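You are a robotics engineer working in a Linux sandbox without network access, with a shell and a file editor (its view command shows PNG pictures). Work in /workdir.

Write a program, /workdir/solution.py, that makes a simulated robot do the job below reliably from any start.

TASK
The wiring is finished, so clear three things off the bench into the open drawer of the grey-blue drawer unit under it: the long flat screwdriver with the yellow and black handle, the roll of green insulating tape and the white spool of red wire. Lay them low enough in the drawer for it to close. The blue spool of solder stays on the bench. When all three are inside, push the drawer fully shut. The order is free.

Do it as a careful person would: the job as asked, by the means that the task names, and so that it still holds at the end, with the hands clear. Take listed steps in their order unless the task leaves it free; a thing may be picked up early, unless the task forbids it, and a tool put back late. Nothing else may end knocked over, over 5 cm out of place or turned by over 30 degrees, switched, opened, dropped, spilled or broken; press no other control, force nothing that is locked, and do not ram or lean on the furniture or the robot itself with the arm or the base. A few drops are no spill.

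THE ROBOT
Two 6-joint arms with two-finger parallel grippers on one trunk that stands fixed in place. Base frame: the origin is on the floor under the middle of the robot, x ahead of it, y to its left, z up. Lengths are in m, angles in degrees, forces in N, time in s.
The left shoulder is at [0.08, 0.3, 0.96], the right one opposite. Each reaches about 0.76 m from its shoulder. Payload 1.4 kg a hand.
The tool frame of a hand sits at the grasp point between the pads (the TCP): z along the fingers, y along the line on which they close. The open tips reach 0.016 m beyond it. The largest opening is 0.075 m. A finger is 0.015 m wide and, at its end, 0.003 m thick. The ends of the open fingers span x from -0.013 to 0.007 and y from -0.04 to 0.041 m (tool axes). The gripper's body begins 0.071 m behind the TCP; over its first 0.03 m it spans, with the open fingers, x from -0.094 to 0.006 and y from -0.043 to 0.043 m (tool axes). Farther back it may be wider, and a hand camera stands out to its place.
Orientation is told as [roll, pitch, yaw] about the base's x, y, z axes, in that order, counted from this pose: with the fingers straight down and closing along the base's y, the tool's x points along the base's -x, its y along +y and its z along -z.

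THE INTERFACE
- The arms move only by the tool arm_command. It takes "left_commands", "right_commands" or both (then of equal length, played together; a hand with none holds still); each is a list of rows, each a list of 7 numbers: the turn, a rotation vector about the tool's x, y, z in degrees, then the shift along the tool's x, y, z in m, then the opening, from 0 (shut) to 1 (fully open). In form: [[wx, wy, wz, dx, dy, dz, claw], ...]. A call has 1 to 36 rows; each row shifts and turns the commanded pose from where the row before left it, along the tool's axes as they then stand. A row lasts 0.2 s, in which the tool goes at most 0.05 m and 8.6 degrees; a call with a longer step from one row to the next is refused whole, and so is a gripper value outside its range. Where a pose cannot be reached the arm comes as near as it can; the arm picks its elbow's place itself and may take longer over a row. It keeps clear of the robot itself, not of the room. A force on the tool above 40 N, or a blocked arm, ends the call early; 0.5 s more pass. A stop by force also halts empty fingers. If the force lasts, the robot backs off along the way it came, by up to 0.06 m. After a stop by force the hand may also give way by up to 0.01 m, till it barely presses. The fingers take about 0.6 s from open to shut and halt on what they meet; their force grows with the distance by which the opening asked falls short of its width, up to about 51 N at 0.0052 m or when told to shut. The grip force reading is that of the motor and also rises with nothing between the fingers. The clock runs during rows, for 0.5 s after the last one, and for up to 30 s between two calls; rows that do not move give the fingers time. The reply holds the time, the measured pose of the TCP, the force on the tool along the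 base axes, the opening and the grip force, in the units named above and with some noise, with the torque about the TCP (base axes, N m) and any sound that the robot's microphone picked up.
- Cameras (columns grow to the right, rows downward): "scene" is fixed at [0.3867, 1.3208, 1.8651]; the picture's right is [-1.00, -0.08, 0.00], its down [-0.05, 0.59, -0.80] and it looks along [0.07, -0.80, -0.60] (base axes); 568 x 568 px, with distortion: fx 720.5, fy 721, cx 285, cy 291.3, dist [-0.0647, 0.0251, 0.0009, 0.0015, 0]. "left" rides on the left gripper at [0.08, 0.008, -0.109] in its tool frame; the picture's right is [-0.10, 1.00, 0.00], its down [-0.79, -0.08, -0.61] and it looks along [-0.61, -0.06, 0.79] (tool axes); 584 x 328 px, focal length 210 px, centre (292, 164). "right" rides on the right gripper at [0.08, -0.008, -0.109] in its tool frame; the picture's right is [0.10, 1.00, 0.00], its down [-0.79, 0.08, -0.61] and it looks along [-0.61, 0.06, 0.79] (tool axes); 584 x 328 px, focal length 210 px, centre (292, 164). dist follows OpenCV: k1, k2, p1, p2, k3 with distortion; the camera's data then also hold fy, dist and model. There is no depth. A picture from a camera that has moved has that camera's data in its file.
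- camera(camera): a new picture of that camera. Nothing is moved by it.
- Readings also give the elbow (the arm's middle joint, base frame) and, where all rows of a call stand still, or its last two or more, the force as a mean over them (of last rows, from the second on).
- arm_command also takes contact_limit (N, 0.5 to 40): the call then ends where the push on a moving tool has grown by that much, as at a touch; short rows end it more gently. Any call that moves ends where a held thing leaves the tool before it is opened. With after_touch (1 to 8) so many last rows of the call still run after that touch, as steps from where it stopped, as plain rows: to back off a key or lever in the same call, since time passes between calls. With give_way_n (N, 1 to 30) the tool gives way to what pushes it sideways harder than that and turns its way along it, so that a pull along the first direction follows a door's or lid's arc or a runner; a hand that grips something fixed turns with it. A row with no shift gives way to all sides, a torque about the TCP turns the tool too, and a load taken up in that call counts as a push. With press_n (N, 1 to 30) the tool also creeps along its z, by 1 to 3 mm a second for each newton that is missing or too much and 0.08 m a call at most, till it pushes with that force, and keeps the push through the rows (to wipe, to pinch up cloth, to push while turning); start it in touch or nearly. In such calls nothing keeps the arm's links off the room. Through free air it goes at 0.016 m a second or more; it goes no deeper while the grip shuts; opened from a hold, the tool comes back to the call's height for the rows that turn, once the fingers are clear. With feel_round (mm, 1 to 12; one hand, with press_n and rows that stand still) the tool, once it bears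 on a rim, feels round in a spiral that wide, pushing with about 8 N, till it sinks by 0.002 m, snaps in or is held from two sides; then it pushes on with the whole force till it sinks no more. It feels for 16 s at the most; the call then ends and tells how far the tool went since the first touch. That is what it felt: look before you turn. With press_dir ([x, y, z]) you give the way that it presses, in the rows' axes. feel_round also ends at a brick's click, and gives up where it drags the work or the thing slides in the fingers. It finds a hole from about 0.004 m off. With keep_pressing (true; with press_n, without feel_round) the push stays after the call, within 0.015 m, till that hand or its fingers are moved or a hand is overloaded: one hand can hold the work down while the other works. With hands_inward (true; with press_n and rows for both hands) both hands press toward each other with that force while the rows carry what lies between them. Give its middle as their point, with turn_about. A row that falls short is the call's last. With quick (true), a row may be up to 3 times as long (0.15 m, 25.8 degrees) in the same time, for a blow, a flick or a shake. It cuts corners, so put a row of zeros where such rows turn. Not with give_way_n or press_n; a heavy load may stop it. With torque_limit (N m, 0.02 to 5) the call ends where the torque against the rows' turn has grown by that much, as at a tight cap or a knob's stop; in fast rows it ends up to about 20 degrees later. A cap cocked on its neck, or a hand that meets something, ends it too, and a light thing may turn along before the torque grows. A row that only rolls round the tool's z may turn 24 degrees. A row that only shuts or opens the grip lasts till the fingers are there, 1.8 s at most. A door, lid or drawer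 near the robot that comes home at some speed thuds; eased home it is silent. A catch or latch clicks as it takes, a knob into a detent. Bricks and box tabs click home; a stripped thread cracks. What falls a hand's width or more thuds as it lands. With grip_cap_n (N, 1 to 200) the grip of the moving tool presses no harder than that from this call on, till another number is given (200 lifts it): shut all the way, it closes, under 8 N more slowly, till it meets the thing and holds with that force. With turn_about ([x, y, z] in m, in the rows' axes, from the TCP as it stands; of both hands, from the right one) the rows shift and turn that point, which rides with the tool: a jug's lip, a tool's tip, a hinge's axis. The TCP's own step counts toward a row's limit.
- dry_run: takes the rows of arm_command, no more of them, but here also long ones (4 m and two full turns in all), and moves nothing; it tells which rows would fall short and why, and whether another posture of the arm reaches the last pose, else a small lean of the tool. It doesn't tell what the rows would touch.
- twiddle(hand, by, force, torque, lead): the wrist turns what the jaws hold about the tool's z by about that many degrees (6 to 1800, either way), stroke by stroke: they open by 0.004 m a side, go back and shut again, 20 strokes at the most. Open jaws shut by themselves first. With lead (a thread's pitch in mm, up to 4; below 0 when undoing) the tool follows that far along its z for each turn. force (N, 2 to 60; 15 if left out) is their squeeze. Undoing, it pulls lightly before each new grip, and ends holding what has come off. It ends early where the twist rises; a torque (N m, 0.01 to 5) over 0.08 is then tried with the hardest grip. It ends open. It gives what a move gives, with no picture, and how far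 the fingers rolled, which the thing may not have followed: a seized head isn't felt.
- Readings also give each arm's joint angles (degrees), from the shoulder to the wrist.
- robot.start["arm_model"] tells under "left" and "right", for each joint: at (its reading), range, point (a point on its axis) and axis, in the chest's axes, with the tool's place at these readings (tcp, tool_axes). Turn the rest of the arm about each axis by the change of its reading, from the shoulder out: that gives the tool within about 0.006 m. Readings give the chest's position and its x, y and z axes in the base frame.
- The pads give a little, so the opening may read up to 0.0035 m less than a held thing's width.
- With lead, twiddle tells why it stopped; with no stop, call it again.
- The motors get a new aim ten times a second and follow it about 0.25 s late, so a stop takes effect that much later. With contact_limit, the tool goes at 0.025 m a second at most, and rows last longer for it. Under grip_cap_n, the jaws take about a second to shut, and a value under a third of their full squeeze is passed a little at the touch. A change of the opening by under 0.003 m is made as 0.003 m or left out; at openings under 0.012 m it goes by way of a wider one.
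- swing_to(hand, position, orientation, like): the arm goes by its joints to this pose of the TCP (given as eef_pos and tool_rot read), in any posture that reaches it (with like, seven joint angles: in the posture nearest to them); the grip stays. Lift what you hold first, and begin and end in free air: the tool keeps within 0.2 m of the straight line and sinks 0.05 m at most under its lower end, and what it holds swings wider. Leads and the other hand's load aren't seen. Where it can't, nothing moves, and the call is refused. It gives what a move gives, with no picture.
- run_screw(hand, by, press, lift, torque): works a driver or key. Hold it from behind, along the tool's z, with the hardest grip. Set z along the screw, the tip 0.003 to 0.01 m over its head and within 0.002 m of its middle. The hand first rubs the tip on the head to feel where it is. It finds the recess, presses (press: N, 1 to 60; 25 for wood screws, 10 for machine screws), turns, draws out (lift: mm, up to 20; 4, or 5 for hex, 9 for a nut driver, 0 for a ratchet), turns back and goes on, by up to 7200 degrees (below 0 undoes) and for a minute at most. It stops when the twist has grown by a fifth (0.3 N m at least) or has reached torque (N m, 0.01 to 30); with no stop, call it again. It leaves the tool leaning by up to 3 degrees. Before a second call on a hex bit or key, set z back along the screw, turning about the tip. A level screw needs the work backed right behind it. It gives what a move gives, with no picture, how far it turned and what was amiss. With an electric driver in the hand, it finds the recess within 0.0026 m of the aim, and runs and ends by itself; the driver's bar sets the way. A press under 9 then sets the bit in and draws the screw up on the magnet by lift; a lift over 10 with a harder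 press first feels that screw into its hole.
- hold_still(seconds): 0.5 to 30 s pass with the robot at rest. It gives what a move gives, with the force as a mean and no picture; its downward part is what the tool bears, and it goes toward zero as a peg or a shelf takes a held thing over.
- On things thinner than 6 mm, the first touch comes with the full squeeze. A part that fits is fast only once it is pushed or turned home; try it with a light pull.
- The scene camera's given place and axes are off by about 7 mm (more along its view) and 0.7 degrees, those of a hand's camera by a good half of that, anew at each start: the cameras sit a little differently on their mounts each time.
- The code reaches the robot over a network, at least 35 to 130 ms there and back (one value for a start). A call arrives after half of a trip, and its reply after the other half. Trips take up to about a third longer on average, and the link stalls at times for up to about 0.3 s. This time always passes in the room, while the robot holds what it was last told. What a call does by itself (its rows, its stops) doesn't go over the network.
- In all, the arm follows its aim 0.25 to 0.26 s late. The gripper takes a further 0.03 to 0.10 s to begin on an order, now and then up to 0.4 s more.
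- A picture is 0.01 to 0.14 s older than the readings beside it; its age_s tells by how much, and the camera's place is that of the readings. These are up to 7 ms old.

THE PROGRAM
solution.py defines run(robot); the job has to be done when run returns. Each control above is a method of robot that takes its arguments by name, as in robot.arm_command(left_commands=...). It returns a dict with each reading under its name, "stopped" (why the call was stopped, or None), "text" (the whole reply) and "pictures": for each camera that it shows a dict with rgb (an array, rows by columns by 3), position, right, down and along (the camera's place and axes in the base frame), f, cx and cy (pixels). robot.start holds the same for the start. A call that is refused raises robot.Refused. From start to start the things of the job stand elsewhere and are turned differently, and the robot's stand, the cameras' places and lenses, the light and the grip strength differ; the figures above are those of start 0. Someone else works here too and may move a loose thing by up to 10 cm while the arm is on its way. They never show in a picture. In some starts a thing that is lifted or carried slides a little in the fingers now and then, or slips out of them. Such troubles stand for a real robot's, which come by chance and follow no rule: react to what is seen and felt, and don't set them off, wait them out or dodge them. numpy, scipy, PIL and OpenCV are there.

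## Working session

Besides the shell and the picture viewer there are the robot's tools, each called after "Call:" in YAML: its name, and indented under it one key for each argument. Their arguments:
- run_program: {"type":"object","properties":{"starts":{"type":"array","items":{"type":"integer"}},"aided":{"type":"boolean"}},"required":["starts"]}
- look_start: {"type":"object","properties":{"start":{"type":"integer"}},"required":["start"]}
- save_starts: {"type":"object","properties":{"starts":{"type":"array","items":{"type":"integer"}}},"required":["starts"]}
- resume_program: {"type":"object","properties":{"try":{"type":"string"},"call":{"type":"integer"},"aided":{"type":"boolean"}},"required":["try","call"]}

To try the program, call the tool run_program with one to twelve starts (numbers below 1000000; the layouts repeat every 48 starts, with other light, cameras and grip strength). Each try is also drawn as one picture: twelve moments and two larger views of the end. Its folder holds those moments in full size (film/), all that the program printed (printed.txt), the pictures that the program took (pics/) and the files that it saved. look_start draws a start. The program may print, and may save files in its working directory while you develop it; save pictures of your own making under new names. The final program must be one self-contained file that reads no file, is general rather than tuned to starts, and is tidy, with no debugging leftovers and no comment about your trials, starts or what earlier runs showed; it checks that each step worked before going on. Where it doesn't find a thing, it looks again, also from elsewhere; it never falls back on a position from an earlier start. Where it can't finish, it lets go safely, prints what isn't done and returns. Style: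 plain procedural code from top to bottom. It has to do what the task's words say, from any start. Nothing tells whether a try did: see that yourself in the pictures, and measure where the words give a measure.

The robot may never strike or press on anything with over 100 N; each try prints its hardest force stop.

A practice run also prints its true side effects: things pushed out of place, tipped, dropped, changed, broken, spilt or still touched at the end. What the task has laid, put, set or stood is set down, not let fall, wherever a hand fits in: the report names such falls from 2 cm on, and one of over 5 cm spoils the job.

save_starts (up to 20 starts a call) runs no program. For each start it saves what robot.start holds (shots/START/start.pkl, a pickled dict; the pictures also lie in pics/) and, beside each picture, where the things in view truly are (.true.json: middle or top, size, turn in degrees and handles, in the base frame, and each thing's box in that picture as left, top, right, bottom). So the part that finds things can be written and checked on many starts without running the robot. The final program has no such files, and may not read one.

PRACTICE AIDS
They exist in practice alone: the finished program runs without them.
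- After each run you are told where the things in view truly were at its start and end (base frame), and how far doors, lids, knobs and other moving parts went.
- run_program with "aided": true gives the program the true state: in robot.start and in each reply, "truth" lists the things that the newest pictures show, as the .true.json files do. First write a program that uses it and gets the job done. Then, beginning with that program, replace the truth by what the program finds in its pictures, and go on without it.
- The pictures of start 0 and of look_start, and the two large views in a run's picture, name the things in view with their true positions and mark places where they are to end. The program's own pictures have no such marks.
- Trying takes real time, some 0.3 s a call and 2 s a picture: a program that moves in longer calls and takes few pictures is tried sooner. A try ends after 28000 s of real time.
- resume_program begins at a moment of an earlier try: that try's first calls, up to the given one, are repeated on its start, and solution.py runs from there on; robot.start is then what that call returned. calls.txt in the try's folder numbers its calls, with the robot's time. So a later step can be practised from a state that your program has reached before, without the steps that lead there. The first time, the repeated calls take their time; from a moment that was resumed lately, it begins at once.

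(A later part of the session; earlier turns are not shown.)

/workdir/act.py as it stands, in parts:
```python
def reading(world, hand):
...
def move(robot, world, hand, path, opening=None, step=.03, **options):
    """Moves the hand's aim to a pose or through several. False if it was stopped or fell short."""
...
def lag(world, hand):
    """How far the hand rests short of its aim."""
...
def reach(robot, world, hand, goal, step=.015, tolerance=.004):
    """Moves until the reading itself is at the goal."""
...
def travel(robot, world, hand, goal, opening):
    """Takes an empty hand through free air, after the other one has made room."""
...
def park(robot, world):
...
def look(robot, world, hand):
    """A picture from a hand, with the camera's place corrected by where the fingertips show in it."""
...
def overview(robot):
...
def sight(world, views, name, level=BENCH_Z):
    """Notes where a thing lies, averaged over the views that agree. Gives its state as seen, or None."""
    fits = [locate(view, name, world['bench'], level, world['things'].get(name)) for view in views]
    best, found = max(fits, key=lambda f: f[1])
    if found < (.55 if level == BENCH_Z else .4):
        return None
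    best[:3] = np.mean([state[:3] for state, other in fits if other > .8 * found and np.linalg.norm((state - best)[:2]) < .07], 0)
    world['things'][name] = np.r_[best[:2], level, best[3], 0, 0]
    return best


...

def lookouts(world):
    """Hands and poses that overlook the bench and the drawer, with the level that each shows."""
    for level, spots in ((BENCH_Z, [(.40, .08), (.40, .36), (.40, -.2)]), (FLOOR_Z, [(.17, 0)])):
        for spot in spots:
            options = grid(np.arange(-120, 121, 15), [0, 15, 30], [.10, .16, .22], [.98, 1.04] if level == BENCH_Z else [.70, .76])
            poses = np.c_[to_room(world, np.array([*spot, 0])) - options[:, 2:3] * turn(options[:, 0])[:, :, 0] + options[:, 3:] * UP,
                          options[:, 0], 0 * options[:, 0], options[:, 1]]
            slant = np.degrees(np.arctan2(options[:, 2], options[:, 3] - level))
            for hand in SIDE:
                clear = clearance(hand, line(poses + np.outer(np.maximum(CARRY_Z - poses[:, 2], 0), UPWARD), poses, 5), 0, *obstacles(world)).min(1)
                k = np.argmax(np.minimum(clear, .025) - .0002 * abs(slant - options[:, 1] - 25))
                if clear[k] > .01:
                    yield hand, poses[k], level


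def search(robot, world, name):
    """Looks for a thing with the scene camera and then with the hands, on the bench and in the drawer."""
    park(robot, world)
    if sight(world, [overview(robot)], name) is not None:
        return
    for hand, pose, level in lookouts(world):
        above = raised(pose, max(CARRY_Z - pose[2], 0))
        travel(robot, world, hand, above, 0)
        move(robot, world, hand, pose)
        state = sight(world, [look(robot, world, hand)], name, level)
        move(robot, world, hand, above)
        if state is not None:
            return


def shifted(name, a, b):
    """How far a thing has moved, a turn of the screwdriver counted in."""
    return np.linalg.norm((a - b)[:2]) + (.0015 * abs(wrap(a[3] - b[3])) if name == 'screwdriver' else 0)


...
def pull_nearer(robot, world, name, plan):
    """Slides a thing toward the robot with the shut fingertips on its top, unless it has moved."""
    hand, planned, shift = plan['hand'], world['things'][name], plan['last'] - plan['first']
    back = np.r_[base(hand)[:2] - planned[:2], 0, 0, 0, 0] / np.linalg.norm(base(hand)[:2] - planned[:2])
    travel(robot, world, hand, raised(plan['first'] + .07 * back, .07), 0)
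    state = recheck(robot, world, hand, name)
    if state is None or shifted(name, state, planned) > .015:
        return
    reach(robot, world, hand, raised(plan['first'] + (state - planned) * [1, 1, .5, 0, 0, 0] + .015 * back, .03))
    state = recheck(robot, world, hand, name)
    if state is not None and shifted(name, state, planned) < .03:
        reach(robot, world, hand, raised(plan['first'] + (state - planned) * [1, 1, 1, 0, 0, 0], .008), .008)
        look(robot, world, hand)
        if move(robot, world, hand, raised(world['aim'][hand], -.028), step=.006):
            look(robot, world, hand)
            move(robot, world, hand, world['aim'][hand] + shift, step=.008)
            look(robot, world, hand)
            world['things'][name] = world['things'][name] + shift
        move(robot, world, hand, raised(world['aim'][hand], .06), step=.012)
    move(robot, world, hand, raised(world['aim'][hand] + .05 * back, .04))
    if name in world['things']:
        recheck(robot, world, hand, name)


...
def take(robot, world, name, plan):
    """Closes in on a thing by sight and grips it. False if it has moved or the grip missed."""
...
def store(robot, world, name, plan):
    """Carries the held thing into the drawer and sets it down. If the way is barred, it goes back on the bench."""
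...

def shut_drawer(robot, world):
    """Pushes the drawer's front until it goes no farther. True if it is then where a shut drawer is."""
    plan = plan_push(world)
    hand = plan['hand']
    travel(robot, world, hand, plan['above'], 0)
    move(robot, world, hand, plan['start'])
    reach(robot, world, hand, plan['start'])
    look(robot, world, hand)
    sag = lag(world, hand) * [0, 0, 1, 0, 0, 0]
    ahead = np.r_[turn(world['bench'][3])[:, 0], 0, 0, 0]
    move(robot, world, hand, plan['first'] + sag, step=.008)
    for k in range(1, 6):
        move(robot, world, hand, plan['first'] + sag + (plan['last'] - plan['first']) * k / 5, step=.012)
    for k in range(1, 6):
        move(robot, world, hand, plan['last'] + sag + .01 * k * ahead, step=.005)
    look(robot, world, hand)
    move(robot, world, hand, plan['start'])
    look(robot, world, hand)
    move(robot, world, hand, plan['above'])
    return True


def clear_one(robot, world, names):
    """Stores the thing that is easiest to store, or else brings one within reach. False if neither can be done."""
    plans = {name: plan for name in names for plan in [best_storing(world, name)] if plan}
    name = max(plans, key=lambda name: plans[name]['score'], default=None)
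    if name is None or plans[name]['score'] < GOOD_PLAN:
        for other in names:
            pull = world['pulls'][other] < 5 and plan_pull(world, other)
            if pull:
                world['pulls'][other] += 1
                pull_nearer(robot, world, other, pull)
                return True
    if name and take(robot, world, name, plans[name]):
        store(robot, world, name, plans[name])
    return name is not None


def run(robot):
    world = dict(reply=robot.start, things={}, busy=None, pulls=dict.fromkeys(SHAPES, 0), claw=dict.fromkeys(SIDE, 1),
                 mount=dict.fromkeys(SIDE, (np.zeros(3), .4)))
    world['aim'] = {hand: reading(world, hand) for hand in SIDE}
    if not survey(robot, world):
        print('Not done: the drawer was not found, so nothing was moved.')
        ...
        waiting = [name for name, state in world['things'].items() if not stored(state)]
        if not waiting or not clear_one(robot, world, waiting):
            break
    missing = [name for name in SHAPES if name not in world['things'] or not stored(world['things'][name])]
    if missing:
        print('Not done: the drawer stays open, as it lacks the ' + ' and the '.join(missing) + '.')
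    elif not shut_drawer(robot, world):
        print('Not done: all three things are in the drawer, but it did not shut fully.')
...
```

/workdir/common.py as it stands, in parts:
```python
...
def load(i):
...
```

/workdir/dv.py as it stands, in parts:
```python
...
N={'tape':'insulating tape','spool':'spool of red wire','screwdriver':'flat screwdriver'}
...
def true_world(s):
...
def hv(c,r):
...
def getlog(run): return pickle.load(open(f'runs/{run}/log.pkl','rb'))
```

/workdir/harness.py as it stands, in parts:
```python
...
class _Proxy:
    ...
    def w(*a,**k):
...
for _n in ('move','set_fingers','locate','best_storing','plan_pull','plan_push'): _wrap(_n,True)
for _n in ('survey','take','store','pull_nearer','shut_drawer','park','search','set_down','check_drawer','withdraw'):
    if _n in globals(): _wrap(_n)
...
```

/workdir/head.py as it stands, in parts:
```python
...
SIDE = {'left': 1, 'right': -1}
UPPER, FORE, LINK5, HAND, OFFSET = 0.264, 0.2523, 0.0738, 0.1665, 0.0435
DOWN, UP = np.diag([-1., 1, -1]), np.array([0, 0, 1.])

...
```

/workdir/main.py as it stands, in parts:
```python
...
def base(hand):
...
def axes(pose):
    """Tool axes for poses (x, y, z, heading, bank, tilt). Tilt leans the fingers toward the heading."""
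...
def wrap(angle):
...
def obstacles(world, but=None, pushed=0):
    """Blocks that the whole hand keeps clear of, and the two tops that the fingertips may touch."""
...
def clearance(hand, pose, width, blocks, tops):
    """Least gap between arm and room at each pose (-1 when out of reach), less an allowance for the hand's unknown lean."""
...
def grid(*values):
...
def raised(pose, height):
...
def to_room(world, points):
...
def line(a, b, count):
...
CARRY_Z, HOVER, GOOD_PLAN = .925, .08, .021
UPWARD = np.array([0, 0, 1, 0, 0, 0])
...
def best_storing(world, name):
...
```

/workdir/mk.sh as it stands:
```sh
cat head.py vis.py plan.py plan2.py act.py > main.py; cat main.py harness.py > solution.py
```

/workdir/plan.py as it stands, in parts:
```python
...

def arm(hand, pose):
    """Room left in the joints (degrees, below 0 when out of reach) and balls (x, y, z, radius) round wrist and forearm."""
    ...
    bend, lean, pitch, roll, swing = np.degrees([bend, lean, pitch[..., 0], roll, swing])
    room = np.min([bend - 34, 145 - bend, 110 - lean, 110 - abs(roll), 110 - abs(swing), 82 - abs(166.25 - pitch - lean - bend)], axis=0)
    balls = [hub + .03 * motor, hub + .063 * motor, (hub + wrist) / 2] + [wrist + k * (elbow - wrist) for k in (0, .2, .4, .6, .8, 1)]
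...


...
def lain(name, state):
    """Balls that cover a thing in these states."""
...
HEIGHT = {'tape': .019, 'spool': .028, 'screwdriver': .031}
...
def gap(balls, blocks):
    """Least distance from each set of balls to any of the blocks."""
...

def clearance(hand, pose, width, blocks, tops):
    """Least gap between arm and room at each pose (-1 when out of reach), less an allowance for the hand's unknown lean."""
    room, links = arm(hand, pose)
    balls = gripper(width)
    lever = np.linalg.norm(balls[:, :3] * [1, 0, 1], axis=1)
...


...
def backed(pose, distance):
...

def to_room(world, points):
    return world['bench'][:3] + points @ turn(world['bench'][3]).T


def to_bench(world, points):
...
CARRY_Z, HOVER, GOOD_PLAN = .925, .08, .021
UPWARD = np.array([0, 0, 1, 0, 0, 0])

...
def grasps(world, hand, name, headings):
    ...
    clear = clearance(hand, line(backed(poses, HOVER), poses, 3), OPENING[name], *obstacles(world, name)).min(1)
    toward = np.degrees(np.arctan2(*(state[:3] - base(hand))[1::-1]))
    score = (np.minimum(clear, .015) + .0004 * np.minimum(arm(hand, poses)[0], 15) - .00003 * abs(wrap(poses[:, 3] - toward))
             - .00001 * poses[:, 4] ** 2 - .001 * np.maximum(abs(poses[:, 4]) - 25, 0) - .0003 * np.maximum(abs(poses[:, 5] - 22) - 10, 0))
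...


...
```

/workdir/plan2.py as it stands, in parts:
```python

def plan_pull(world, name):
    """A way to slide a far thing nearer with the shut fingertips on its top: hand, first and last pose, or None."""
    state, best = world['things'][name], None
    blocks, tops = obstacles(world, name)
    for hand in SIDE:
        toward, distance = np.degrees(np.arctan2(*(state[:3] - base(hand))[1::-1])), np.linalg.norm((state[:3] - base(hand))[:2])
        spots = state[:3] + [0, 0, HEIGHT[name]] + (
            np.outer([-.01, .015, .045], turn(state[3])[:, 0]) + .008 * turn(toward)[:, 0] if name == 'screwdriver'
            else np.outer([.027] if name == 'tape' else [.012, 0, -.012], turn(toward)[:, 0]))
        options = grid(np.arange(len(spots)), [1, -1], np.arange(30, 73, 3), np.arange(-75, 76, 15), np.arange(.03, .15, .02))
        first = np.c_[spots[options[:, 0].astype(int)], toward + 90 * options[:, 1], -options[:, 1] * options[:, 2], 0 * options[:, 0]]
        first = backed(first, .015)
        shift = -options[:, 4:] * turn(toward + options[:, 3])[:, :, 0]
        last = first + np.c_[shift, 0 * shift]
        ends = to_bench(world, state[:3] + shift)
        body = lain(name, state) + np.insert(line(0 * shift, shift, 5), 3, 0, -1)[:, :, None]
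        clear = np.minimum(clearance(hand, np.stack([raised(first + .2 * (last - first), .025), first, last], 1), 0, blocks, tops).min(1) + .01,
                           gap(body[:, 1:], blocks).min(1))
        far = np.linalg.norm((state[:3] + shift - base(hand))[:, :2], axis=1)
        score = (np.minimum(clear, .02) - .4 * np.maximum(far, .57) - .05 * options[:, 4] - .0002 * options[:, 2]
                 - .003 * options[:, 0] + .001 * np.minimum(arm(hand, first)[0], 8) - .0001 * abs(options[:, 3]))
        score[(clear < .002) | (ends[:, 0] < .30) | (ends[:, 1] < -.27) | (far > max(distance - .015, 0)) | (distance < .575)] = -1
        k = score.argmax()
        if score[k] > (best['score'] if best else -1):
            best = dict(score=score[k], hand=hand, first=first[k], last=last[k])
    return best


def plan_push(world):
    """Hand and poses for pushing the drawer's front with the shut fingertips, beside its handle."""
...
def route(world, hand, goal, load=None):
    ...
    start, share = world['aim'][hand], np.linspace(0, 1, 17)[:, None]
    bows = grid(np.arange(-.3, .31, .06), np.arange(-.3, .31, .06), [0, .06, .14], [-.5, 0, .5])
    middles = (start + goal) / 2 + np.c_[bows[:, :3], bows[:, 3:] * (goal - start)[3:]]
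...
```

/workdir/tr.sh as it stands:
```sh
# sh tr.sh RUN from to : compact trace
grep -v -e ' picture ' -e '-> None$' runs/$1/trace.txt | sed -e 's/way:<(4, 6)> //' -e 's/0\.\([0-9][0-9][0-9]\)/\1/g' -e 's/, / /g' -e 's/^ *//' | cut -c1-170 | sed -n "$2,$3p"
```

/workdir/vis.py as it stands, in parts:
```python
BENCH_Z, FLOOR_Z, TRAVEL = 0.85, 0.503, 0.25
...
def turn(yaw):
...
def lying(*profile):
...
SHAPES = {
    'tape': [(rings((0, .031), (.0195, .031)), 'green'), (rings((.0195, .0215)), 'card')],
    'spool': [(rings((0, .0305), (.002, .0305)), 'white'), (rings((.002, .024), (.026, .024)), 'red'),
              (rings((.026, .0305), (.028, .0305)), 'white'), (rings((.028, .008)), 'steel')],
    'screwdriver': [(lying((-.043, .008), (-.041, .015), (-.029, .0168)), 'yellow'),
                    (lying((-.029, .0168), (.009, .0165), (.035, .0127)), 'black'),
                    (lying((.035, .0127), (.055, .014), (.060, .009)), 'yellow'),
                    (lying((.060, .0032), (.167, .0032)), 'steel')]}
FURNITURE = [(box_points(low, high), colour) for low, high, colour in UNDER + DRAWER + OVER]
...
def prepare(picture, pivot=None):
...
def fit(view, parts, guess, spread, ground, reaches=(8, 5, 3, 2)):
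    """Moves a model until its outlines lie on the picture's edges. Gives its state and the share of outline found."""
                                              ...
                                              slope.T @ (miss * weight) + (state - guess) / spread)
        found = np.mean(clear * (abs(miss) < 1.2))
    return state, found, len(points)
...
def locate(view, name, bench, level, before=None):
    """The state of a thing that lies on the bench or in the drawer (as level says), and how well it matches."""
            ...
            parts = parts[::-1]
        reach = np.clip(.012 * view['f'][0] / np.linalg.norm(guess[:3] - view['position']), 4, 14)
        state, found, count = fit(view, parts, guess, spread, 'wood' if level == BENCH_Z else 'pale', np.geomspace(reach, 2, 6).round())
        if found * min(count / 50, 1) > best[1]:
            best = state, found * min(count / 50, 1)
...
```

View /workdir/pics/a.jpg

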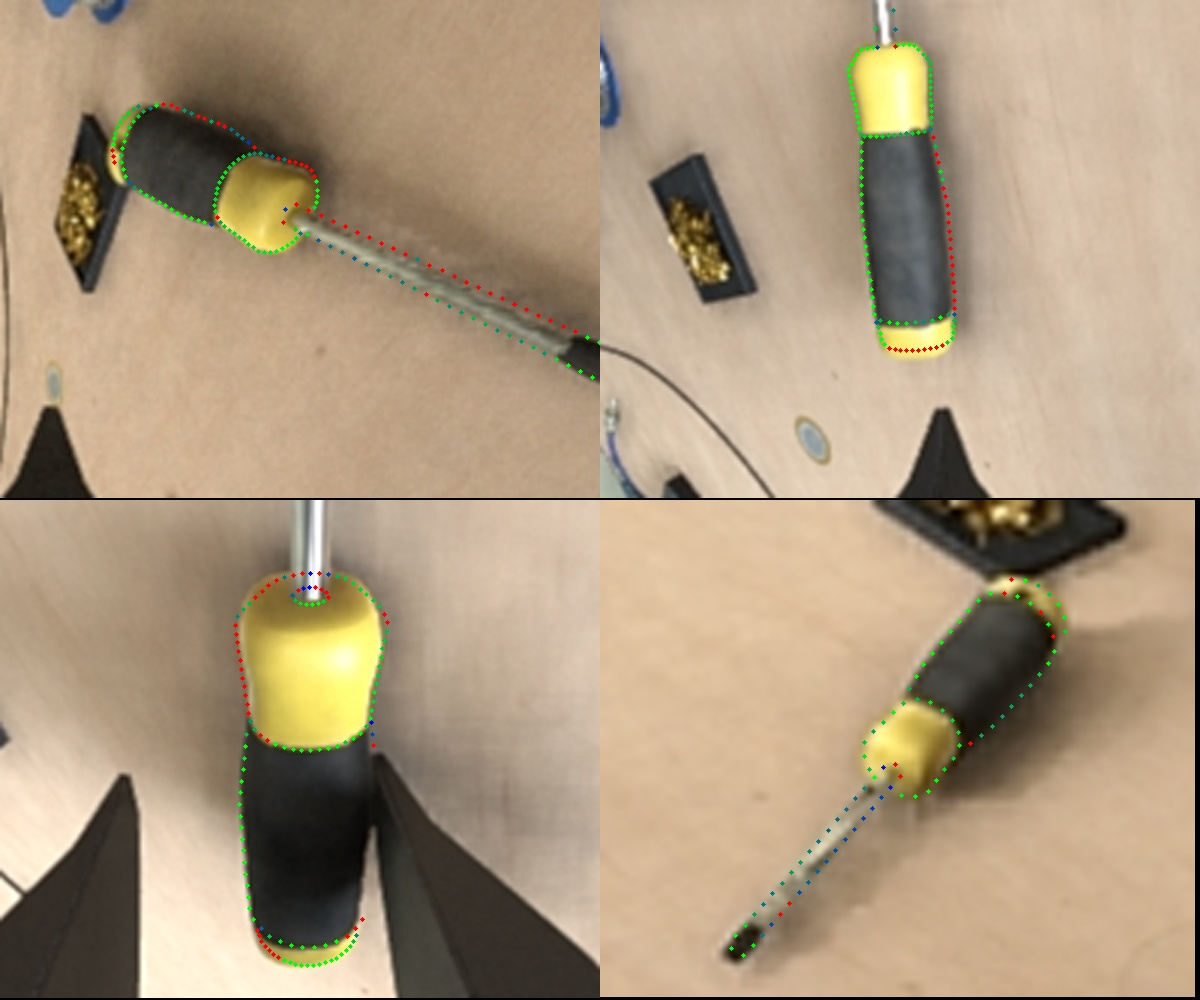

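```bash
cd /workdir && python - <<'EOF'
s=open('vis.py').read()
s=s.replace("(lying((.060, .0032), (.167, .0032)), 'steel')]}","(lying((.060, .0032), (.151, .0032)), 'steel'), (lying((.151, .0035), (.167, .003)), 'black')]}")
s=s.replace("found = np.mean(clear * (abs(miss) < 1.2))","found = np.mean(clear * (abs(miss) < .6 * reach))")
s=s.replace("""        reach = np.clip(.012 * view['f'][0] / np.linalg.norm(guess[:3] - view['position']), 4, 14)
        state, found, count = fit(view, parts, guess, spread, 'wood' if level == BENCH_Z else 'pale', np.geomspace(reach, 2, 6).round())
""","""        scale = view['f'][0] / np.linalg.norm(guess[:3] - view['position'])
        reaches = np.geomspace(np.clip(.012 * scale, 4, 14), np.clip(.0022 * scale, 2, 4), 6).round()
        state, found, count = fit(view, parts, guess, spread, 'wood' if level == BENCH_Z else 'pale', reaches)
""")
open('vis.py','w').write(s)

s=open('plan2.py').read()
s+='''

def plan_look(world, spot):
    """Hand and pose for a slanting look at a spot on the bench or in the drawer, or None."""
    options = grid(np.arange(-120, 121, 15), [0], [10, 25, 40], [.25, .3, .35, .42, .5])
    poses = np.c_[0 * options[:, :3], options[:, :3]]
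    poses[:, :3] = spot - np.einsum('nij,nj->ni', axes(poses), CAMERA + options[:, 3:] * [-.26, 0, .97])
    descents = line(poses + np.outer(np.maximum(CARRY_Z - poses[:, 2], 0), UPWARD), poses, 5)
    blocks, tops = obstacles(world)
    scores = np.array([np.minimum(clearance(hand, descents, 0, blocks + tops, tops).min(1), .035) for hand in SIDE]) - .03 * options[:, 3]
    which, k = np.unravel_index(scores.argmax(), scores.shape)
    return (list(SIDE)[which], poses[k]) if scores.max() > 0 else None
'''
open('plan2.py','w').write(s)
s=open('head.py').read()
s=s.replace("DOWN, UP =","CAMERA = np.array([.08, 0, -.109])\nDOWN, UP =")
open('head.py','w').write(s)

s=open('act.py').read()
old=s[s.index("def lookouts"):s.index("def shifted")]
new='''def inspect(robot, world, name, spot):
    """Looks for a thing round a spot with a hand's camera. True if it is seen."""
    plan = plan_look(world, spot)
    if plan is None:
        return False
    hand, pose = plan
    above = raised(pose, max(CARRY_Z - pose[2], 0))
    if travel(robot, world, hand, above, 0):
        move(robot, world, hand, pose)
    state = sight(world, [look(robot, world, hand)], name, spot[2])
    move(robot, world, hand, above)
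    return state is not None


def search(robot, world, name, from_afar):
    """Looks for a thing on the bench and in the drawer, first with the scene camera if so asked."""
    if from_afar:
        park(robot, world)
        if sight(world, [overview(robot)], name) is not None:
            return
    for spot in [(.4, .06, BENCH_Z), (.4, .34, BENCH_Z), (.4, -.2, BENCH_Z), (.18, -.08, FLOOR_Z), (.18, .08, FLOOR_Z)]:
        if inspect(robot, world, name, to_room(world, np.array(spot))):
            return


'''
s=s.replace(old,new)
old=s[s.index("def shut_drawer"):s.index("def run(")]
new='''def shut_drawer(robot, world):
    """Pushes the drawer's front until it goes no farther. True if its catch clicked or it stands where a shut drawer does."""
    plan, ahead = plan_push(world), turn(world['bench'][3])[:, 0]
    if plan is None or not travel(robot, world, plan['hand'], plan['above'], 0):
        return False
    hand, clicked, usual = plan['hand'], False, .02
    if move(robot, world, hand, plan['start']) and reach(robot, world, hand, plan['start']):
        beyond = plan['last'] + np.outer(np.arange(1, 8) * .01, np.r_[ahead, 0, 0, 0])
        for pose in [*line(plan['first'], plan['last'], 9), *beyond]:
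            before = reading(world, hand)
            going = move(robot, world, hand, pose, step=.008)
            clicked = clicked or 'click' in world['reply']['text']
            behind, stalled = lag(world, hand)[:3] @ ahead, (reading(world, hand) - before)[:3] @ ahead < .003
            if not going or stalled and (clicked or behind > usual + .015) or behind > .07:
                break
            usual = usual if stalled else max(usual, min(behind, .04))
    short = (plan['last'] - reading(world, hand))[:3] @ ahead
    move(robot, world, hand, plan['start'], step=.02)
    move(robot, world, hand, plan['above'])
    return clicked or short < .012


def clear_one(robot, world, names):
    """Stores the thing that is easiest to store, or else pulls one nearer, or else takes a closer look at them."""
    plans = {name: plan for name in names for plan in [best_storing(world, name)] if plan}
    name = max(plans, key=lambda name: plans[name]['score'], default=None)
    if name is None or plans[name]['score'] < GOOD_PLAN:
        for other in names:
            pull = (name is None or world['pulls'][other] < 6) and plan_pull(world, other)
            if pull:
                world['pulls'][other] += 1
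                pull_nearer(robot, world, other, pull)
                return
    if name is None:
        for other in names:
            if not inspect(robot, world, other, world['things'][other][:3]):
                del world['things'][other]
    elif take(robot, world, name, plans[name]):
        store(robot, world, name, plans[name])


'''
s=s.replace(old,new)
s=s.replace("search(robot, world, name)\n","search(robot, world, name, searches[name] % 2)\n")
s=s.replace("""        if not waiting or not clear_one(robot, world, waiting):
            break
""","""        if waiting:
            clear_one(robot, world, waiting)
""")
s=s.replace("elif not shut_drawer(robot, world):","elif not (shut_drawer(robot, world) or shut_drawer(robot, world)):")
open('act.py','w').write(s)
s=open('harness.py').read()
s=s.replace("'search','set_down',","'search','inspect','set_down',")
open('harness.py','w').write(s)
EOF
sh mk.sh; cat > t23.py <<'EOF'
from dv import *
# screwdriver / all things on scene + logged hand views: right and wrong match scores
import collections
R=collections.defaultdict(list)
def rate(tag,v,w,T,only=SHAPES):
    for n in only:
        st,f=locate(v,n,w['bench'],BENCH_Z)
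        if st is None: R[n,tag,'none'].append(0);continue
        tr=T.get(N[n]);c=np.array(tr['handles'][0] if 'handles' in tr else tr['centre'])
        ok=np.linalg.norm((st[:2]-c[:2]))<.075 and (n!='screwdriver' or abs(wrap(st[3]-tr['yaw']))<20)
        R[n,tag,'ok' if ok else 'bad'].append(f)
for s in range(0,48):
    d,T,B,F=load(s);rate('scene',prepare(d['pictures']['scene']),true_world(s),T)
for run in sorted(glob.glob('runs/01[0-2]_*')):
    s=int(run.split('start')[1]);w=true_world(s);T=dict(load(s)[1])
    for t,c,r in getlog(run[5:]):
        T.update({x['name']:x for x in r['truth']})
        if c=='scene' or 'store' in t or 'set_' in t or 'shut' in t: continue
        rate('survey' if 'survey' in t else 'near',hv(c,r),w,T,[n for n in SHAPES if 'survey' in t or n in t and T[N[n]]['centre'][2]>.7])
for k in sorted(R): print(k,len(R[k]),np.percentile(R[k],[0,10,50,90,100]).round(2))
EOF
python t23.py
```

```text
('screwdriver', 'near', 'ok') 32 [0.53 0.67 0.8  0.9  0.93]
('screwdriver', 'scene', 'bad') 9 [0.2  0.22 0.26 0.34 0.53]
('screwdriver', 'scene', 'ok') 39 [0.22 0.51 0.65 0.79 0.89]
('screwdriver', 'survey', 'bad') 1 [0.82 0.82 0.82 0.82 0.82]
('screwdriver', 'survey', 'none') 7 [0. 0. 0. 0. 0.]
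('screwdriver', 'survey', 'ok') 12 [0.48 0.51 0.6  0.77 0.79]
('spool', 'near', 'none') 1 [0. 0. 0. 0. 0.]
('spool', 'near', 'ok') 23 [0.74 0.9  0.95 0.98 0.99]
('spool', 'scene', 'none') 3 [0. 0. 0. 0. 0.]
('spool', 'scene', 'ok') 45 [0.41 0.76 0.95 0.98 1.  ]
('spool', 'survey', 'none') 5 [0. 0. 0. 0. 0.]
('spool', 'survey', 'ok') 15 [0.44 0.71 0.9  0.99 0.99]
('tape', 'near', 'ok') 22 [0.05 0.89 0.97 0.99 0.99]
('tape', 'scene', 'ok') 48 [0.4  0.77 0.95 0.99 1.  ]
('tape', 'survey', 'none') 6 [0. 0. 0. 0. 0.]
('tape', 'survey', 'ok') 14 [0.55 0.57 0.95 1.   1.  ]
```

Call:
run_program:
  starts: [41,1,15,30,43,10]
  aided: true

```text
start 41: the program ran to its end; ended at 187 s after 102 calls; force stops 0; side effects: none; picture: runs/013_start41/film.png
truly, at the start (base frame, m): flat screwdriver middle [0.728, -0.064, 0.865], turned -159.0 degrees; second drawer inside top [0.598, -0.07, 0.503], turned -90.0 degrees; insulating tape middle [0.64, 0.142, 0.859], turned -163.0 degrees; spool of red wire middle [0.628, -0.224, 0.864], turned 78.0 degrees; second drawer middle [0.541, -0.07, 0.511], slid to 0.25 (shut 0.0, open 0.395)
truly, at the end (base frame, m): flat screwdriver middle [0.728, -0.064, 0.865], turned -159.0 degrees; insulating tape middle [0.467, 0.016, 0.512], turned 124.0 degrees; spool of red wire middle [0.471, -0.182, 0.517], turned 162.0 degrees; second drawer middle [0.541, -0.07, 0.511], slid to 0.25 (shut 0.0, open 0.395)
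truly, parts that move: second drawer slides from 0 (shut) to 395 (open) mm: 250 at the start, 250 to 250 on the way, 250 at the end; glue gun trigger turns from 0 (shut) to 24 (open) degrees: -0 at the start, -0 to -0 on the way, -0 at the end; top drawer slides from 0 (shut) to 395 (open) mm: 0 at the start, 0 to 0 on the way, 0 at the end; third drawer slides from 0 (shut) to 395 (open) mm: 0 at the start, 0 to 0 on the way, 0 at the end; bottom drawer slides from 0 (shut) to 395 (open) mm: 0 at the start, 0 to 0 on the way, 0 at the end; amplifier gain knob turns from 0 (shut) to 270 (open) degrees: 0 at the start, 0 to 0 on the way, 0 at the end
Not done: the drawer stays open, as it lacks the screwdriver.

start 1: the program ran to its end; ended at 201 s after 149 calls; force stops 0; side effects: none; picture: runs/013_start1/film.png
truly, at the start (base frame, m): flat screwdriver middle [0.566, 0.452, 0.865], turned 137.0 degrees; second drawer inside top [0.508, 0.338, 0.503], turned -45.0 degrees; insulating tape middle [0.419, 0.578, 0.859], turned 174.0 degrees; spool of red wire middle [0.78, 0.383, 0.864], turned -32.0 degrees; second drawer middle [0.468, 0.298, 0.511], slid to 0.25 (shut 0.0, open 0.395); new brass piezo disc middle [0.52, 0.689, 0.85], turned -45.0 degrees; small jack plug middle [0.383, 0.972, 0.855], turned -52.0 degrees; mini usb plug middle [0.331, 1.02, 0.854], turned 29.0 degrees; usb plug middle [0.253, 1.06, 0.854], turned 97.0 degrees; brass tip cleaner middle [0.626, 0.612, 0.859], turned -45.0 degrees; tip cleaner tray middle [0.626, 0.612, 0.854], turned -45.0 degrees
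truly, at the end (base frame, m): spool of red wire middle [0.683, 0.346, 0.517], turned -104.0 degrees; second drawer middle [0.644, 0.475, 0.511], slid to -0.0 (shut 0.0, open 0.395); new brass piezo disc middle [0.52, 0.689, 0.85], turned -45.0 degrees
truly, parts that move: second drawer slides from 0 (shut) to 395 (open) mm: 250 at the start, -0 to 250 on the way, -0 at the end; amplifier power key slides from 0 (shut) to 1 (open) mm: -0 at the start, -0 to -0 on the way, -0 at the end; top drawer slides from 0 (shut) to 395 (open) mm: 0 at the start, 0 to 0 on the way, 0 at the end; amplifier gain knob turns from 0 (shut) to 270 (open) degrees: 0 at the start, 0 to 0 on the way, 0 at the end; third drawer slides from 0 (shut) to 395 (open) mm: 0 at the start, 0 to 0 on the way, 0 at the end; bottom drawer slides from 0 (shut) to 395 (open) mm: 0 at the start, 0 to 0 on the way, 0 at the end; glue gun trigger turns from 0 (shut) to 24 (open) degrees: -0 at the start, -0 to -0 on the way, -0 at the end

start 15: the program ran to its end; ended at 187 s after 137 calls; force stops 1, the hardest at 40 N; side effects: none; picture: runs/013_start15/film.png
truly, at the start (base frame, m): flat screwdriver middle [0.521, -0.118, 0.865], turned -92.0 degrees; second drawer inside top [0.479, -0.013, 0.503], turned -135.0 degrees; insulating tape middle [0.717, 0.055, 0.859], turned -25.0 degrees; spool of red wire middle [0.502, -0.317, 0.864], turned 106.0 degrees; second drawer middle [0.439, 0.027, 0.511], slid to 0.25 (shut 0.0, open 0.395); hot glue gun middle [0.661, -0.397, 0.865], turned 126.0 degrees; glue gun trigger middle [0.653, -0.394, 0.865], turned to -0.0 degrees (shut 0.0, open 24.0); spool of solder middle [0.721, -0.24, 0.864], turned -135.0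 degrees; glue gun cord middle [0.7, -0.509, 0.857]; top drawer middle [0.616, -0.149, 0.616], slid to 0.0 (shut 0.0, open 0.395); brass tip cleaner middle [0.753, -0.131, 0.859], turned -135.0 degrees; tip cleaner tray middle [0.753, -0.131, 0.854], turned -135.0 degrees; fume fan switch middle [0.685, -0.593, 0.864], turned to -12.0 degrees (shut -12.0, open 12.0); used carbon filter middle [0.733, -0.578, 0.954]; test amplifier middle [0.838, -0.343, 0.873], turned -135.0 degrees
truly, at the end (base frame, m): flat screwdriver middle [0.578, -0.163, 0.518], turned -130.0 degrees; insulating tape middle [0.654, -0.011, 0.512], turned 29.0 degrees; second drawer middle [0.616, -0.149, 0.511], slid to -0.0 (shut 0.0, open 0.395)
truly, parts that move: second drawer slides from 0 (shut) to 395 (open) mm: 250 at the start, 0 to 250 on the way, -0 at the end; glue gun trigger turns from 0 (shut) to 24 (open) degrees: -0 at the start, -0 to -0 on the way, -0 at the end; top drawer slides from 0 (shut) to 395 (open) mm: 0 at the start, 0 to 0 on the way, 0 at the end; fume fan switch turns from -12 (shut) to 12 (open) degrees: -12 at the start, -12 to -12 on the way, -12 at the end; amplifier gain knob turns from 0 (shut) to 270 (open) degrees: 0 at the start, 0 to 0 on the way, 0 at the end; third drawer slides from 0 (shut) to 395 (open) mm: 0 at the start, 0 to 0 on the way, 0 at the end; bottom drawer slides from 0 (shut) to 395 (open) mm: 0 at the start, 0 to 0 on the way, 0 at the end

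start 30: the program ran to its end; ended at 305 s after 158 calls; force stops 0; side effects: none; picture: runs/013_start30/film.png
truly, at the start (base frame, m): flat screwdriver middle [0.662, -0.088, 0.865], turned -142.0 degrees; second drawer inside top [0.598, -0.12, 0.503], turned -90.0 degrees; insulating tape middle [0.75, 0.289, 0.859], turned 82.0 degrees; spool of red wire middle [0.814, -0.251, 0.864], turned -119.0 degrees; second drawer middle [0.541, -0.12, 0.511], slid to 0.25 (shut 0.0, open 0.395)
truly, at the end (base frame, m): flat screwdriver middle [0.574, -0.153, 0.865], turned -142.0 degrees; second drawer inside top [0.598, -0.12, 0.503], turned -90.0 degrees; insulating tape middle [0.471, -0.027, 0.512], turned -9.0 degrees; spool of red wire middle [0.829, -0.165, 0.864], turned -121.0 degrees; second drawer middle [0.541, -0.12, 0.511], slid to 0.25 (shut 0.0, open 0.395)
truly, parts that move: second drawer slides from 0 (shut) to 395 (open) mm: 250 at the start, 250 to 250 on the way, 250 at the end; top drawer slides from 0 (shut) to 395 (open) mm: 0 at the start, 0 to 0 on the way, 0 at the end; third drawer slides from 0 (shut) to 395 (open) mm: 0 at the start, 0 to 0 on the way, 0 at the end; bottom drawer slides from 0 (shut) to 395 (open) mm: 0 at the start, 0 to 0 on the way, 0 at the end; glue gun trigger turns from 0 (shut) to 24 (open) degrees: -0 at the start, -0 to -0 on the way, -0 at the end; amplifier gain knob turns from 0 (shut) to 270 (open) degrees: 0 at the start, 0 to 0 on the way, 0 at the end
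Not done: the drawer stays open, as it lacks the spool and the screwdriver.

start 43: the program ran to its end; ended at 226 s after 156 calls; force stops 1, the hardest at 40 N; side effects: none; picture: runs/013_start43/film.png
truly, at the start (base frame, m): flat screwdriver middle [0.675, 0.037, 0.865], turned 178.0 degrees; second drawer inside top [0.548, -0.07, 0.503], turned -90.0 degrees; insulating tape middle [0.724, 0.187, 0.859], turned -161.0 degrees; spool of red wire middle [0.556, -0.164, 0.864], turned 125.0 degrees; second drawer middle [0.491, -0.07, 0.511], slid to 0.25 (shut 0.0, open 0.395); new brass piezo disc middle [0.805, 0.17, 0.85], turned -90.0 degrees
truly, at the end (base frame, m): flat screwdriver middle [0.689, -0.027, 0.518], turned 60.0 degrees; spool of red wire middle [0.674, -0.181, 0.517], turned -160.0 degrees; second drawer middle [0.741, -0.07, 0.511], slid to -0.0 (shut 0.0, open 0.395)
truly, parts that move: second drawer slides from 0 (shut) to 395 (open) mm: 250 at the start, -0 to 250 on the way, -0 at the end; top drawer slides from 0 (shut) to 395 (open) mm: 0 at the start, 0 to 0 on the way, 0 at the end; glue gun trigger turns from 0 (shut) to 24 (open) degrees: -0 at the start, -0 to -0 on the way, -0 at the end; third drawer slides from 0 (shut) to 395 (open) mm: 0 at the start, 0 to 0 on the way, 0 at the end; bottom drawer slides from 0 (shut) to 395 (open) mm: 0 at the start, 0 to 0 on the way, 0 at the end; amplifier power key slides from 0 (shut) to 1 (open) mm: -0 at the start, -0 to -0 on the way, -0 at the end; amplifier gain knob turns from 0 (shut) to 270 (open) degrees: 0 at the start, 0 to 0 on the way, 0 at the end

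start 10: the program ran to its end; ended at 255 s after 176 calls; force stops 0; side effects: none; picture: runs/013_start10/film.png
truly, at the start (base frame, m): flat screwdriver middle [0.729, -0.006, 0.865], turned 93.0 degrees; second drawer inside top [0.548, -0.07, 0.503], turned -90.0 degrees; insulating tape middle [0.689, 0.332, 0.859], turned 8.0 degrees; spool of red wire middle [0.619, -0.213, 0.864], turned 93.0 degrees; second drawer middle [0.491, -0.07, 0.511], slid to 0.25 (shut 0.0, open 0.395); new brass piezo disc middle [0.805, 0.17, 0.85], turned -90.0 degrees
truly, at the end (base frame, m): insulating tape middle [0.68, 0.037, 0.512], turned -86.0 degrees; spool of red wire middle [0.68, -0.175, 0.517], turned 165.0 degrees; second drawer middle [0.741, -0.07, 0.511], slid to -0.0 (shut 0.0, open 0.395)
truly, parts that move: second drawer slides from 0 (shut) to 395 (open) mm: 250 at the start, 0 to 250 on the way, -0 at the end; glue gun trigger turns from 0 (shut) to 24 (open) degrees: -0 at the start, -0 to -0 on the way, -0 at the end; top drawer slides from 0 (shut) to 395 (open) mm: 0 at the start, 0 to 0 on the way, 0 at the end; third drawer slides from 0 (shut) to 395 (open) mm: 0 at the start, 0 to 0 on the way, 0 at the end; bottom drawer slides from 0 (shut) to 395 (open) mm: 0 at the start, 0 to 0 on the way, 0 at the end; amplifier gain knob turns from 0 (shut) to 270 (open) degrees: 0 at the start, 0 to 0 on the way, 0 at the end; fume fan switch turns from -12 (shut) to 12 (open) degrees: -12 at the start, -12 to -12 on the way, -12 at the end; amplifier power key slides from 0 (shut) to 1 (open) mm: -0 at the start, -0 to -0 on the way, -0 at the end
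```

```bash
cd /workdir && cat > brief.sh <<'EOF'
# plan-level summary of a run
grep -e '^take' -e '^pull_' -e '^search' -e '^inspect' -e '^store' -e '^shut' -e '^-> [TF]' -e STOPPED -e '>>' -e 'None (' -e Error -e '^bench' runs/$1/trace.txt | sed -e 's/way:<(4, 6)> //' -e 's/0\.\([0-9][0-9][0-9]\)/\1/g' -e 's/, / /g' -e 's/^ *//' -e 's/^store \([a-z]*\).*/store/' -e 's/ state:.*//' | cut -c1-${2:-130} | uniq -c | sed 's/^ *1 //'
EOF
sh brief.sh 013_start41 | head -24; echo; sh tr.sh 013_start41 1 400 | grep 'see screw' | head; echo;  sh brief.sh 013_start30 | head -30; sh tr.sh 013_start30 1 400 | grep -e 'see screw' -e 'see spool' | head -24; grep -B3 -A1 '>> ..stopped' runs/013_start15/trace.txt runs/013_start43/trace.txt -h | cut -c1-160
```

```text
-> True
best_storing screwdriver -> None (0.0s)
take spool {score:036 clear:018 hand:right grasp:[616 -232 869 10 0 35]
-> True
store
best_storing screwdriver -> None (0.0s)
take tape {score:033 clear:022 hand:left grasp:[647 171 869 -10 0 40]
-> False
best_storing screwdriver -> None (0.0s)
take tape {score:033 clear:022 hand:left grasp:[641 143 869 -20 0 40]
-> True
store
best_storing screwdriver -> None (0.0s)
pull_nearer screwdriver {score:-271 hand:right first:[725 -037 887 111 -66 0] last:[606 015 887 111 -66 0]}
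search screwdriver 1
best_storing screwdriver -> None (0.0s)
plan_pull screwdriver -> None (0.2s)
inspect screwdriver [0.81 014 0.85]
-> False
search screwdriver 0
best_storing screwdriver -> None (0.0s)
pull_nearer screwdriver {score:-255 hand:right first:[739 -057 886 110 -69 0] last:[616 -101 886 110 -69 0]}
search screwdriver 1
best_storing screwdriver -> None (0.0s)

see screwdriver ([810 014 850 -159 0 -0],633) err [26 57 0] -0
see screwdriver ([740 -032 850 12 -0 1],821) err [-44 11 0] 171
see screwdriver ([759 -057 849 -160 1 -2],528) err [-25 -14 -1] -1
see screwdriver ([798 -047 846 -160 1 -5],522) err [14 -4 -4] -1
see screwdriver ([810 014 850 -159 0 -0],646) err [26 57 0] -0
see screwdriver ([787 -040 849 -160 0 -3],741) err [3 3 -1] -1
see screwdriver ([798 -046 846 -160 1 -5],510) err [14 -3 -4] -1
see screwdriver ([811 014 850 -159 0 -0],645) err [27 57 0] -0
see screwdriver ([787 -040 849 -160 0 -3],728) err [3 3 -1] -1
see screwdriver ([799 -045 845 -159 1 -5],500) err [15 -2 -5] -0

-> True
best_storing tape -> None (0.0s)
best_storing spool -> None (0.0s)
best_storing screwdriver -> None (0.0s)
pull_nearer tape {score:-218 hand:left first:[765 295 876 90 -60 0] last:[635 296 876 90 -60 0]}
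best_storing spool -> None (0.0s)
best_storing screwdriver -> None (0.0s)
take tape {score:036 clear:019 hand:left grasp:[629 287 869 0 0 35]
-> True
store
best_storing spool -> None (0.0s)
best_storing screwdriver -> None (0.0s)
pull_nearer spool {score:-256 hand:right first:[792 -256 883 -87 69 0] last:[663 -264 883 -87 69 0]}
best_storing spool -> None (0.0s)
best_storing screwdriver -> None (0.0s)
plan_pull spool -> None (0.2s)
pull_nearer screwdriver {score:-229 hand:right first:[710 -035 888 112 -60 0] last:[630 -138 888 112 -60 0]}
#64 >> ['right hand out of reach approached as far as the arm can: row 20 (row 20: joint 4 at its end (1 is at the shoulder); shor
#64 t94.9 r move [575 -166 971 -11 28 13] off [0 0 0] [0 0 0] F[-12 0 -5] w0.0 g40 elb23 STOPPED
#65 >> ['right hand out of reach approached as far as the arm can: row 11 (row 11: joint 4 at its end (1 is at the shoulder); shor
#65 t97.7 r move [434 -236 968 19 8 2] off [0 0 0] [0 0 0] F[-4 0 -3] w0.0 g40 elb61 STOPPED
search screwdriver 1
best_storing spool -> None (0.0s)
best_storing screwdriver -> None (0.0s)
plan_pull spool -> None (0.2s)
pull_nearer screwdriver {score:-230 hand:right first:[708 -024 888 113 -60 0] last:[630 -128 888 113 -60 0]}
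search screwdriver 0
best_storing spool -> None (0.0s)
best_storing screwdriver -> None (0.0s)
plan_pull spool -> None (0.2s)
see spool ([812 -228 850 0 0 -0],956) err [-2 23 0]
see spool ([832 -276 846 12 -0 3],881) err [18 -25 -4]
see spool ([811 -261 849 -1 0 1],911) err [-3 -10 -1]
see spool ([861 -270 849 15 0 2],636) err [47 -19 -1]
see screwdriver ([705 -028 850 -142 0 -0],695) err [-4 23 0] 0
see screwdriver ([710 -051 850 -143 1 -0],810) err [1 0 0] -1
see screwdriver ([771 -050 850 -147 -0 1],446) err [62 1 0] -5
see spool ([811 -255 867 4 -2 7],988) err [-3 -4 17]
see spool ([837 -167 866 -3 -3 7],812) err [8 -2 16]
see spool ([839 -173 863 0 -3 7],909) err [10 -8 13]
see screwdriver ([705 -028 850 -142 0 -0],688) err [-4 23 0] 0
see screwdriver ([711 -038 853 -147 -3 7],541) err [2 13 3] -5
see screwdriver ([731 -046 852 -146 -2 4],685) err [22 5 2] -4
see screwdriver ([709 -039 857 -148 -4 7],545) err [0 12 7] -6
see screwdriver ([705 -028 850 -142 0 -0],690) err [-4 23 0] 0
see screwdriver ([710 -038 854 -147 -3 7],547) err [1 13 4] -5
see screwdriver ([733 -046 852 -146 -2 4],717) err [24 5 2] -4
see screwdriver ([714 -036 853 -148 -4 7],611) err [5 15 3] -6
see screwdriver ([709 -038 855 -147 -4 8],555) err [0 13 5] -5
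see screwdriver ([707 -041 865 -147 -3 6],679) err [-2 10 15] -5
see screwdriver ([620 -106 858 -149 -3 5],519) err [-1 10 8] -7
see spool ([827 -139 850 -4 0 0],969) err [-2 26 0]
see spool ([827 -139 850 -3 0 0],969) err [-2 26 0]
  #132 >> ['heard: click']
  #132 t175.1 l move [0.576 0.082 0.550 30 -55 30] off [-2, 0, -2] [0, 1, 0] F[-2, 1, 4] w0.0 g10 elb77
  #133 t176.1 l move [0.583 0.075 0.550 30 -55 30] off [-3, 5, 0] [0, 1, 0] F[-9, 6, 9] w0.0 g10 elb75
  #134 >> ['stopped in row 2 (left hand): the force on the tool passed its limit at 40 N (the readings are from after the stop); the commanded pose is now the m
  #134 t177.2 l move [0.581 0.082 0.545 32 -54 29] off [0, 0, 0] [0, 0, 0] F[0, 1, 0] w0.0 g0 elb74 STOPPED
--
  #151 t211.4 l move [0.549 0.068 0.551 -120 55 0] off [-14, 3, -13] [0, -4, 1] F[-2, 0, 1] w0.0 g36 elb86
  #152 >> ['heard: click']
  #152 t212.4 l move [0.559 0.069 0.551 -120 55 0] off [-10, 3, -9] [0, -2, 1] F[-8, 2, 9] w0.0 g36 elb83
  #153 >> ['stopped in row 2 (left hand): the force on the tool passed its limit at 40 N (the readings are from after the stop); the commanded pose is now the m
  #153 t213.5 l move [0.546 0.070 0.537 -120 51 1] off [0, 0, 0] [0, 0, 0] F[1, 0, 2] w3.4 g0 elb82 STOPPED
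```

```bash
cd /workdir && python - <<'EOF'
s=open('plan.py').read()
s=s.replace("def arm(hand, pose):","def arm(hand, pose, straightest=34):").replace("[bend - 34, 145","[bend - straightest, 145")
s=s.replace("def clearance(hand, pose, width, blocks, tops):","def clearance(hand, pose, width, blocks, tops, straightest=34):").replace("    room, links = arm(hand, pose)\n","    room, links = arm(hand, pose, straightest)\n")
open('plan.py','w').write(s)

s=open('plan2.py').read()
old=s[s.index("def plan_pull"):s.index("def plan_push")]
new='''def plan_pull(world, name):
    """A way to slide a far thing nearer with the shut fingertips on its top: hand, first and last pose, or None."""
    state, best = world['things'][name], None
    blocks, tops = obstacles(world, name)
    for hand in SIDE:
        toward, distance = bearing(hand, state)
        if name == 'screwdriver':
            spots = np.outer([.015, -.01, .045], turn(state[3])[:, 0]) + .009 * turn(toward)[:, 0]
        else:
            spots = np.array(PRESS_SPOTS[name]) @ turn(toward)[:, :2].T
        options = grid(np.arange(len(spots)), [1, -1], np.arange(30, 76, 3), np.arange(-75, 76, 15), np.arange(.03, .15, .02))
        spot, side, bank, swerve, length = options.T
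        first = backed(np.c_[state[:3] + spots[spot.astype(int)] + HEIGHT[name] * UP, toward + 90 * side, -side * bank, 0 * bank], .015)
        shift = -length[:, None] * turn(toward + swerve)[:, :, 0]
        last = first + np.c_[shift, 0 * shift]
        body = lain(name, state) + np.insert(line(shift / 4, shift, 4), 3, 0, -1)[:, :, None]
        clear = np.minimum(clearance(hand, line(first, last, 3), 0, blocks, tops, 12).min(1) + .01, gap(body, blocks).min(1))
        far, ends = bearing(hand, state[:3] + shift)[1], to_bench(world, state[:3] + shift)
        score = (np.minimum(clear, .02) - .4 * np.maximum(far, .57) - .05 * length - .0002 * bank - .003 * spot - .0001 * abs(swerve)
                 + .001 * np.minimum(arm(hand, first)[0], 8) - .00001 * abs(first[:, 3] - world['aim'][hand][3]))
        score[(clear < .002) | (ends[:, 0] < .30) | (ends[:, 1] < -.27) | (far > distance - .015) | (distance < .575)] = -1
        k = score.argmax()
        if score[k] > (best['score'] if best else -1):
            best = dict(score=score[k], hand=hand, first=first[k], last=last[k])
    return best


'''
s=s.replace(old,new)
s=s.replace("grid(np.arange(-.3, .31, .06), np.arange(-.3, .31, .06), [0, .06, .14], [-.5, 0, .5])","grid(BOWS, BOWS, [0, .06, .14], [-.5, 0, .5])")
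open('plan2.py','w').write(s)

s=open('plan.py').read()
s=s.replace("UPWARD =","PRESS_SPOTS = {'tape': [(.027, 0), (0, .026), (0, -.026)], 'spool': [(.012, 0), (0, 0), (-.012, 0), (-.021, 0)]}\nBOWS = [-.6, -.45, -.32, -.22, -.14, -.07, 0, .07, .14, .22, .32, .45]\nUPWARD =")
s=s.replace("def to_room(",'''def bearing(hand, spot):
    """Direction and distance of a spot from a shoulder, seen from above."""
    x, y = np.moveaxis(spot[..., :2] - base(hand)[:2], -1, 0)
    return np.degrees(np.arctan2(y, x)), np.hypot(x, y)


def to_room(''')
s=s.replace("    toward = np.degrees(np.arctan2(*(state[:3] - base(hand))[1::-1]))\n","    toward = bearing(hand, state)[0]\n")
open('plan.py','w').write(s)

s=open('act.py').read()
s=s.replace("""    fits = [locate(view, name, world['bench'], level, world['things'].get(name)) for view in views]
    best, found = max(fits, key=lambda f: f[1])
    if found < (.55 if level == BENCH_Z else .4):
        return None
""","""    before = world['things'].get(name)
    fits = [locate(view, name, world['bench'], level, before) for view in views]
    best, found = max(fits, key=lambda f: f[1])
    expected = found > 0 and before is not None and np.linalg.norm((best - before)[:3]) < .045
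    if found < (.4 if expected else .55 if level == BENCH_Z else .47):
        return None
""")
s=s.replace("back = np.r_[base(hand)[:2] - planned[:2], 0, 0, 0, 0] / np.linalg.norm(base(hand)[:2] - planned[:2])","back = -np.r_[turn(bearing(hand, planned)[0])[:, 0], 0, 0, 0]")
old=s[s.index("        beyond = plan['last']"):s.index("    short = (plan")]
new='''        stroke = line(plan['first'], plan['last'] - np.r_[.02 * ahead, 0, 0, 0], 8)
        for pose in [*stroke, *(stroke[-1] + np.outer(np.arange(1, 19) * .005, np.r_[ahead, 0, 0, 0]))]:
            before = reading(world, hand)
            going = move(robot, world, hand, pose, step=.008)
            clicked = clicked or 'click' in world['reply']['text']
            behind, stalled = lag(world, hand)[:3] @ ahead, (reading(world, hand) - before)[:3] @ ahead < .002
            if not going or stalled and (clicked or behind > usual + .02) or behind > .07:
                break
            usual = usual if stalled else max(usual, min(behind, .04))
'''
s=s.replace(old,new)
open('act.py','w').write(s)
EOF
sh mk.sh; (OMP_NUM_THREADS=1 python p4.py 0 > o0.txt 2>&1 &  OMP_NUM_THREADS=1 python p4.py 1 > o1.txt 2>&1; wait); sort -n o0.txt o1.txt | grep -e '!' -e STUCK -e Err -e 'r7[3-9]' -e 'PULL sc.*PULL sc' -e ' s1[0-9] '
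```

```text
 3 ta l s42 c24 | sc r s35 c21 b15 | !route r-2 c-1000 | PULL sp r r69 b57 d13 | sp r s35 c18 10s
 9 sp r s40 c22 | !route r1 c72 | ta l s36 c24 | PULL sc r r68 b48 d11 | sc r s36 c19 b-15 10s
16 sp r s40 c22 | !route r1 c72 | PULL ta l r67 b54 d11 | ta l s41 c24 | PULL sc r r66 b45 d9 | sc r s34 c19 b20 13s
17 sc l s41 c23 b5 | !route r3 c67 | ta l s24 c18 | PULL sp r r66 b48 d11 | sp r s34 c23 5s
30 PULL ta l r69 b60 d11 | ta l s35 c18 | PULL sp r r76 b69 d13 | sp r s29 c18 | PULL sc r r70 b51 d13 | sc r s33 c14 b-5 4s
41 sp r s36 c18 | ta l s33 c18 | PULL sc r r77 b66 d13 | sc r s21 c10 b0 3s
42 ta l s40 c21 | sp l s40 c22 | sc l s37 c19 b0 | !route r-7 c-1000 8s
43 sp r s39 c18 | PULL ta l r67 b54 d11 | ta l s40 c24 | PULL sc l r73 b63 d13 | sc l s33 c15 b-10 4s
```

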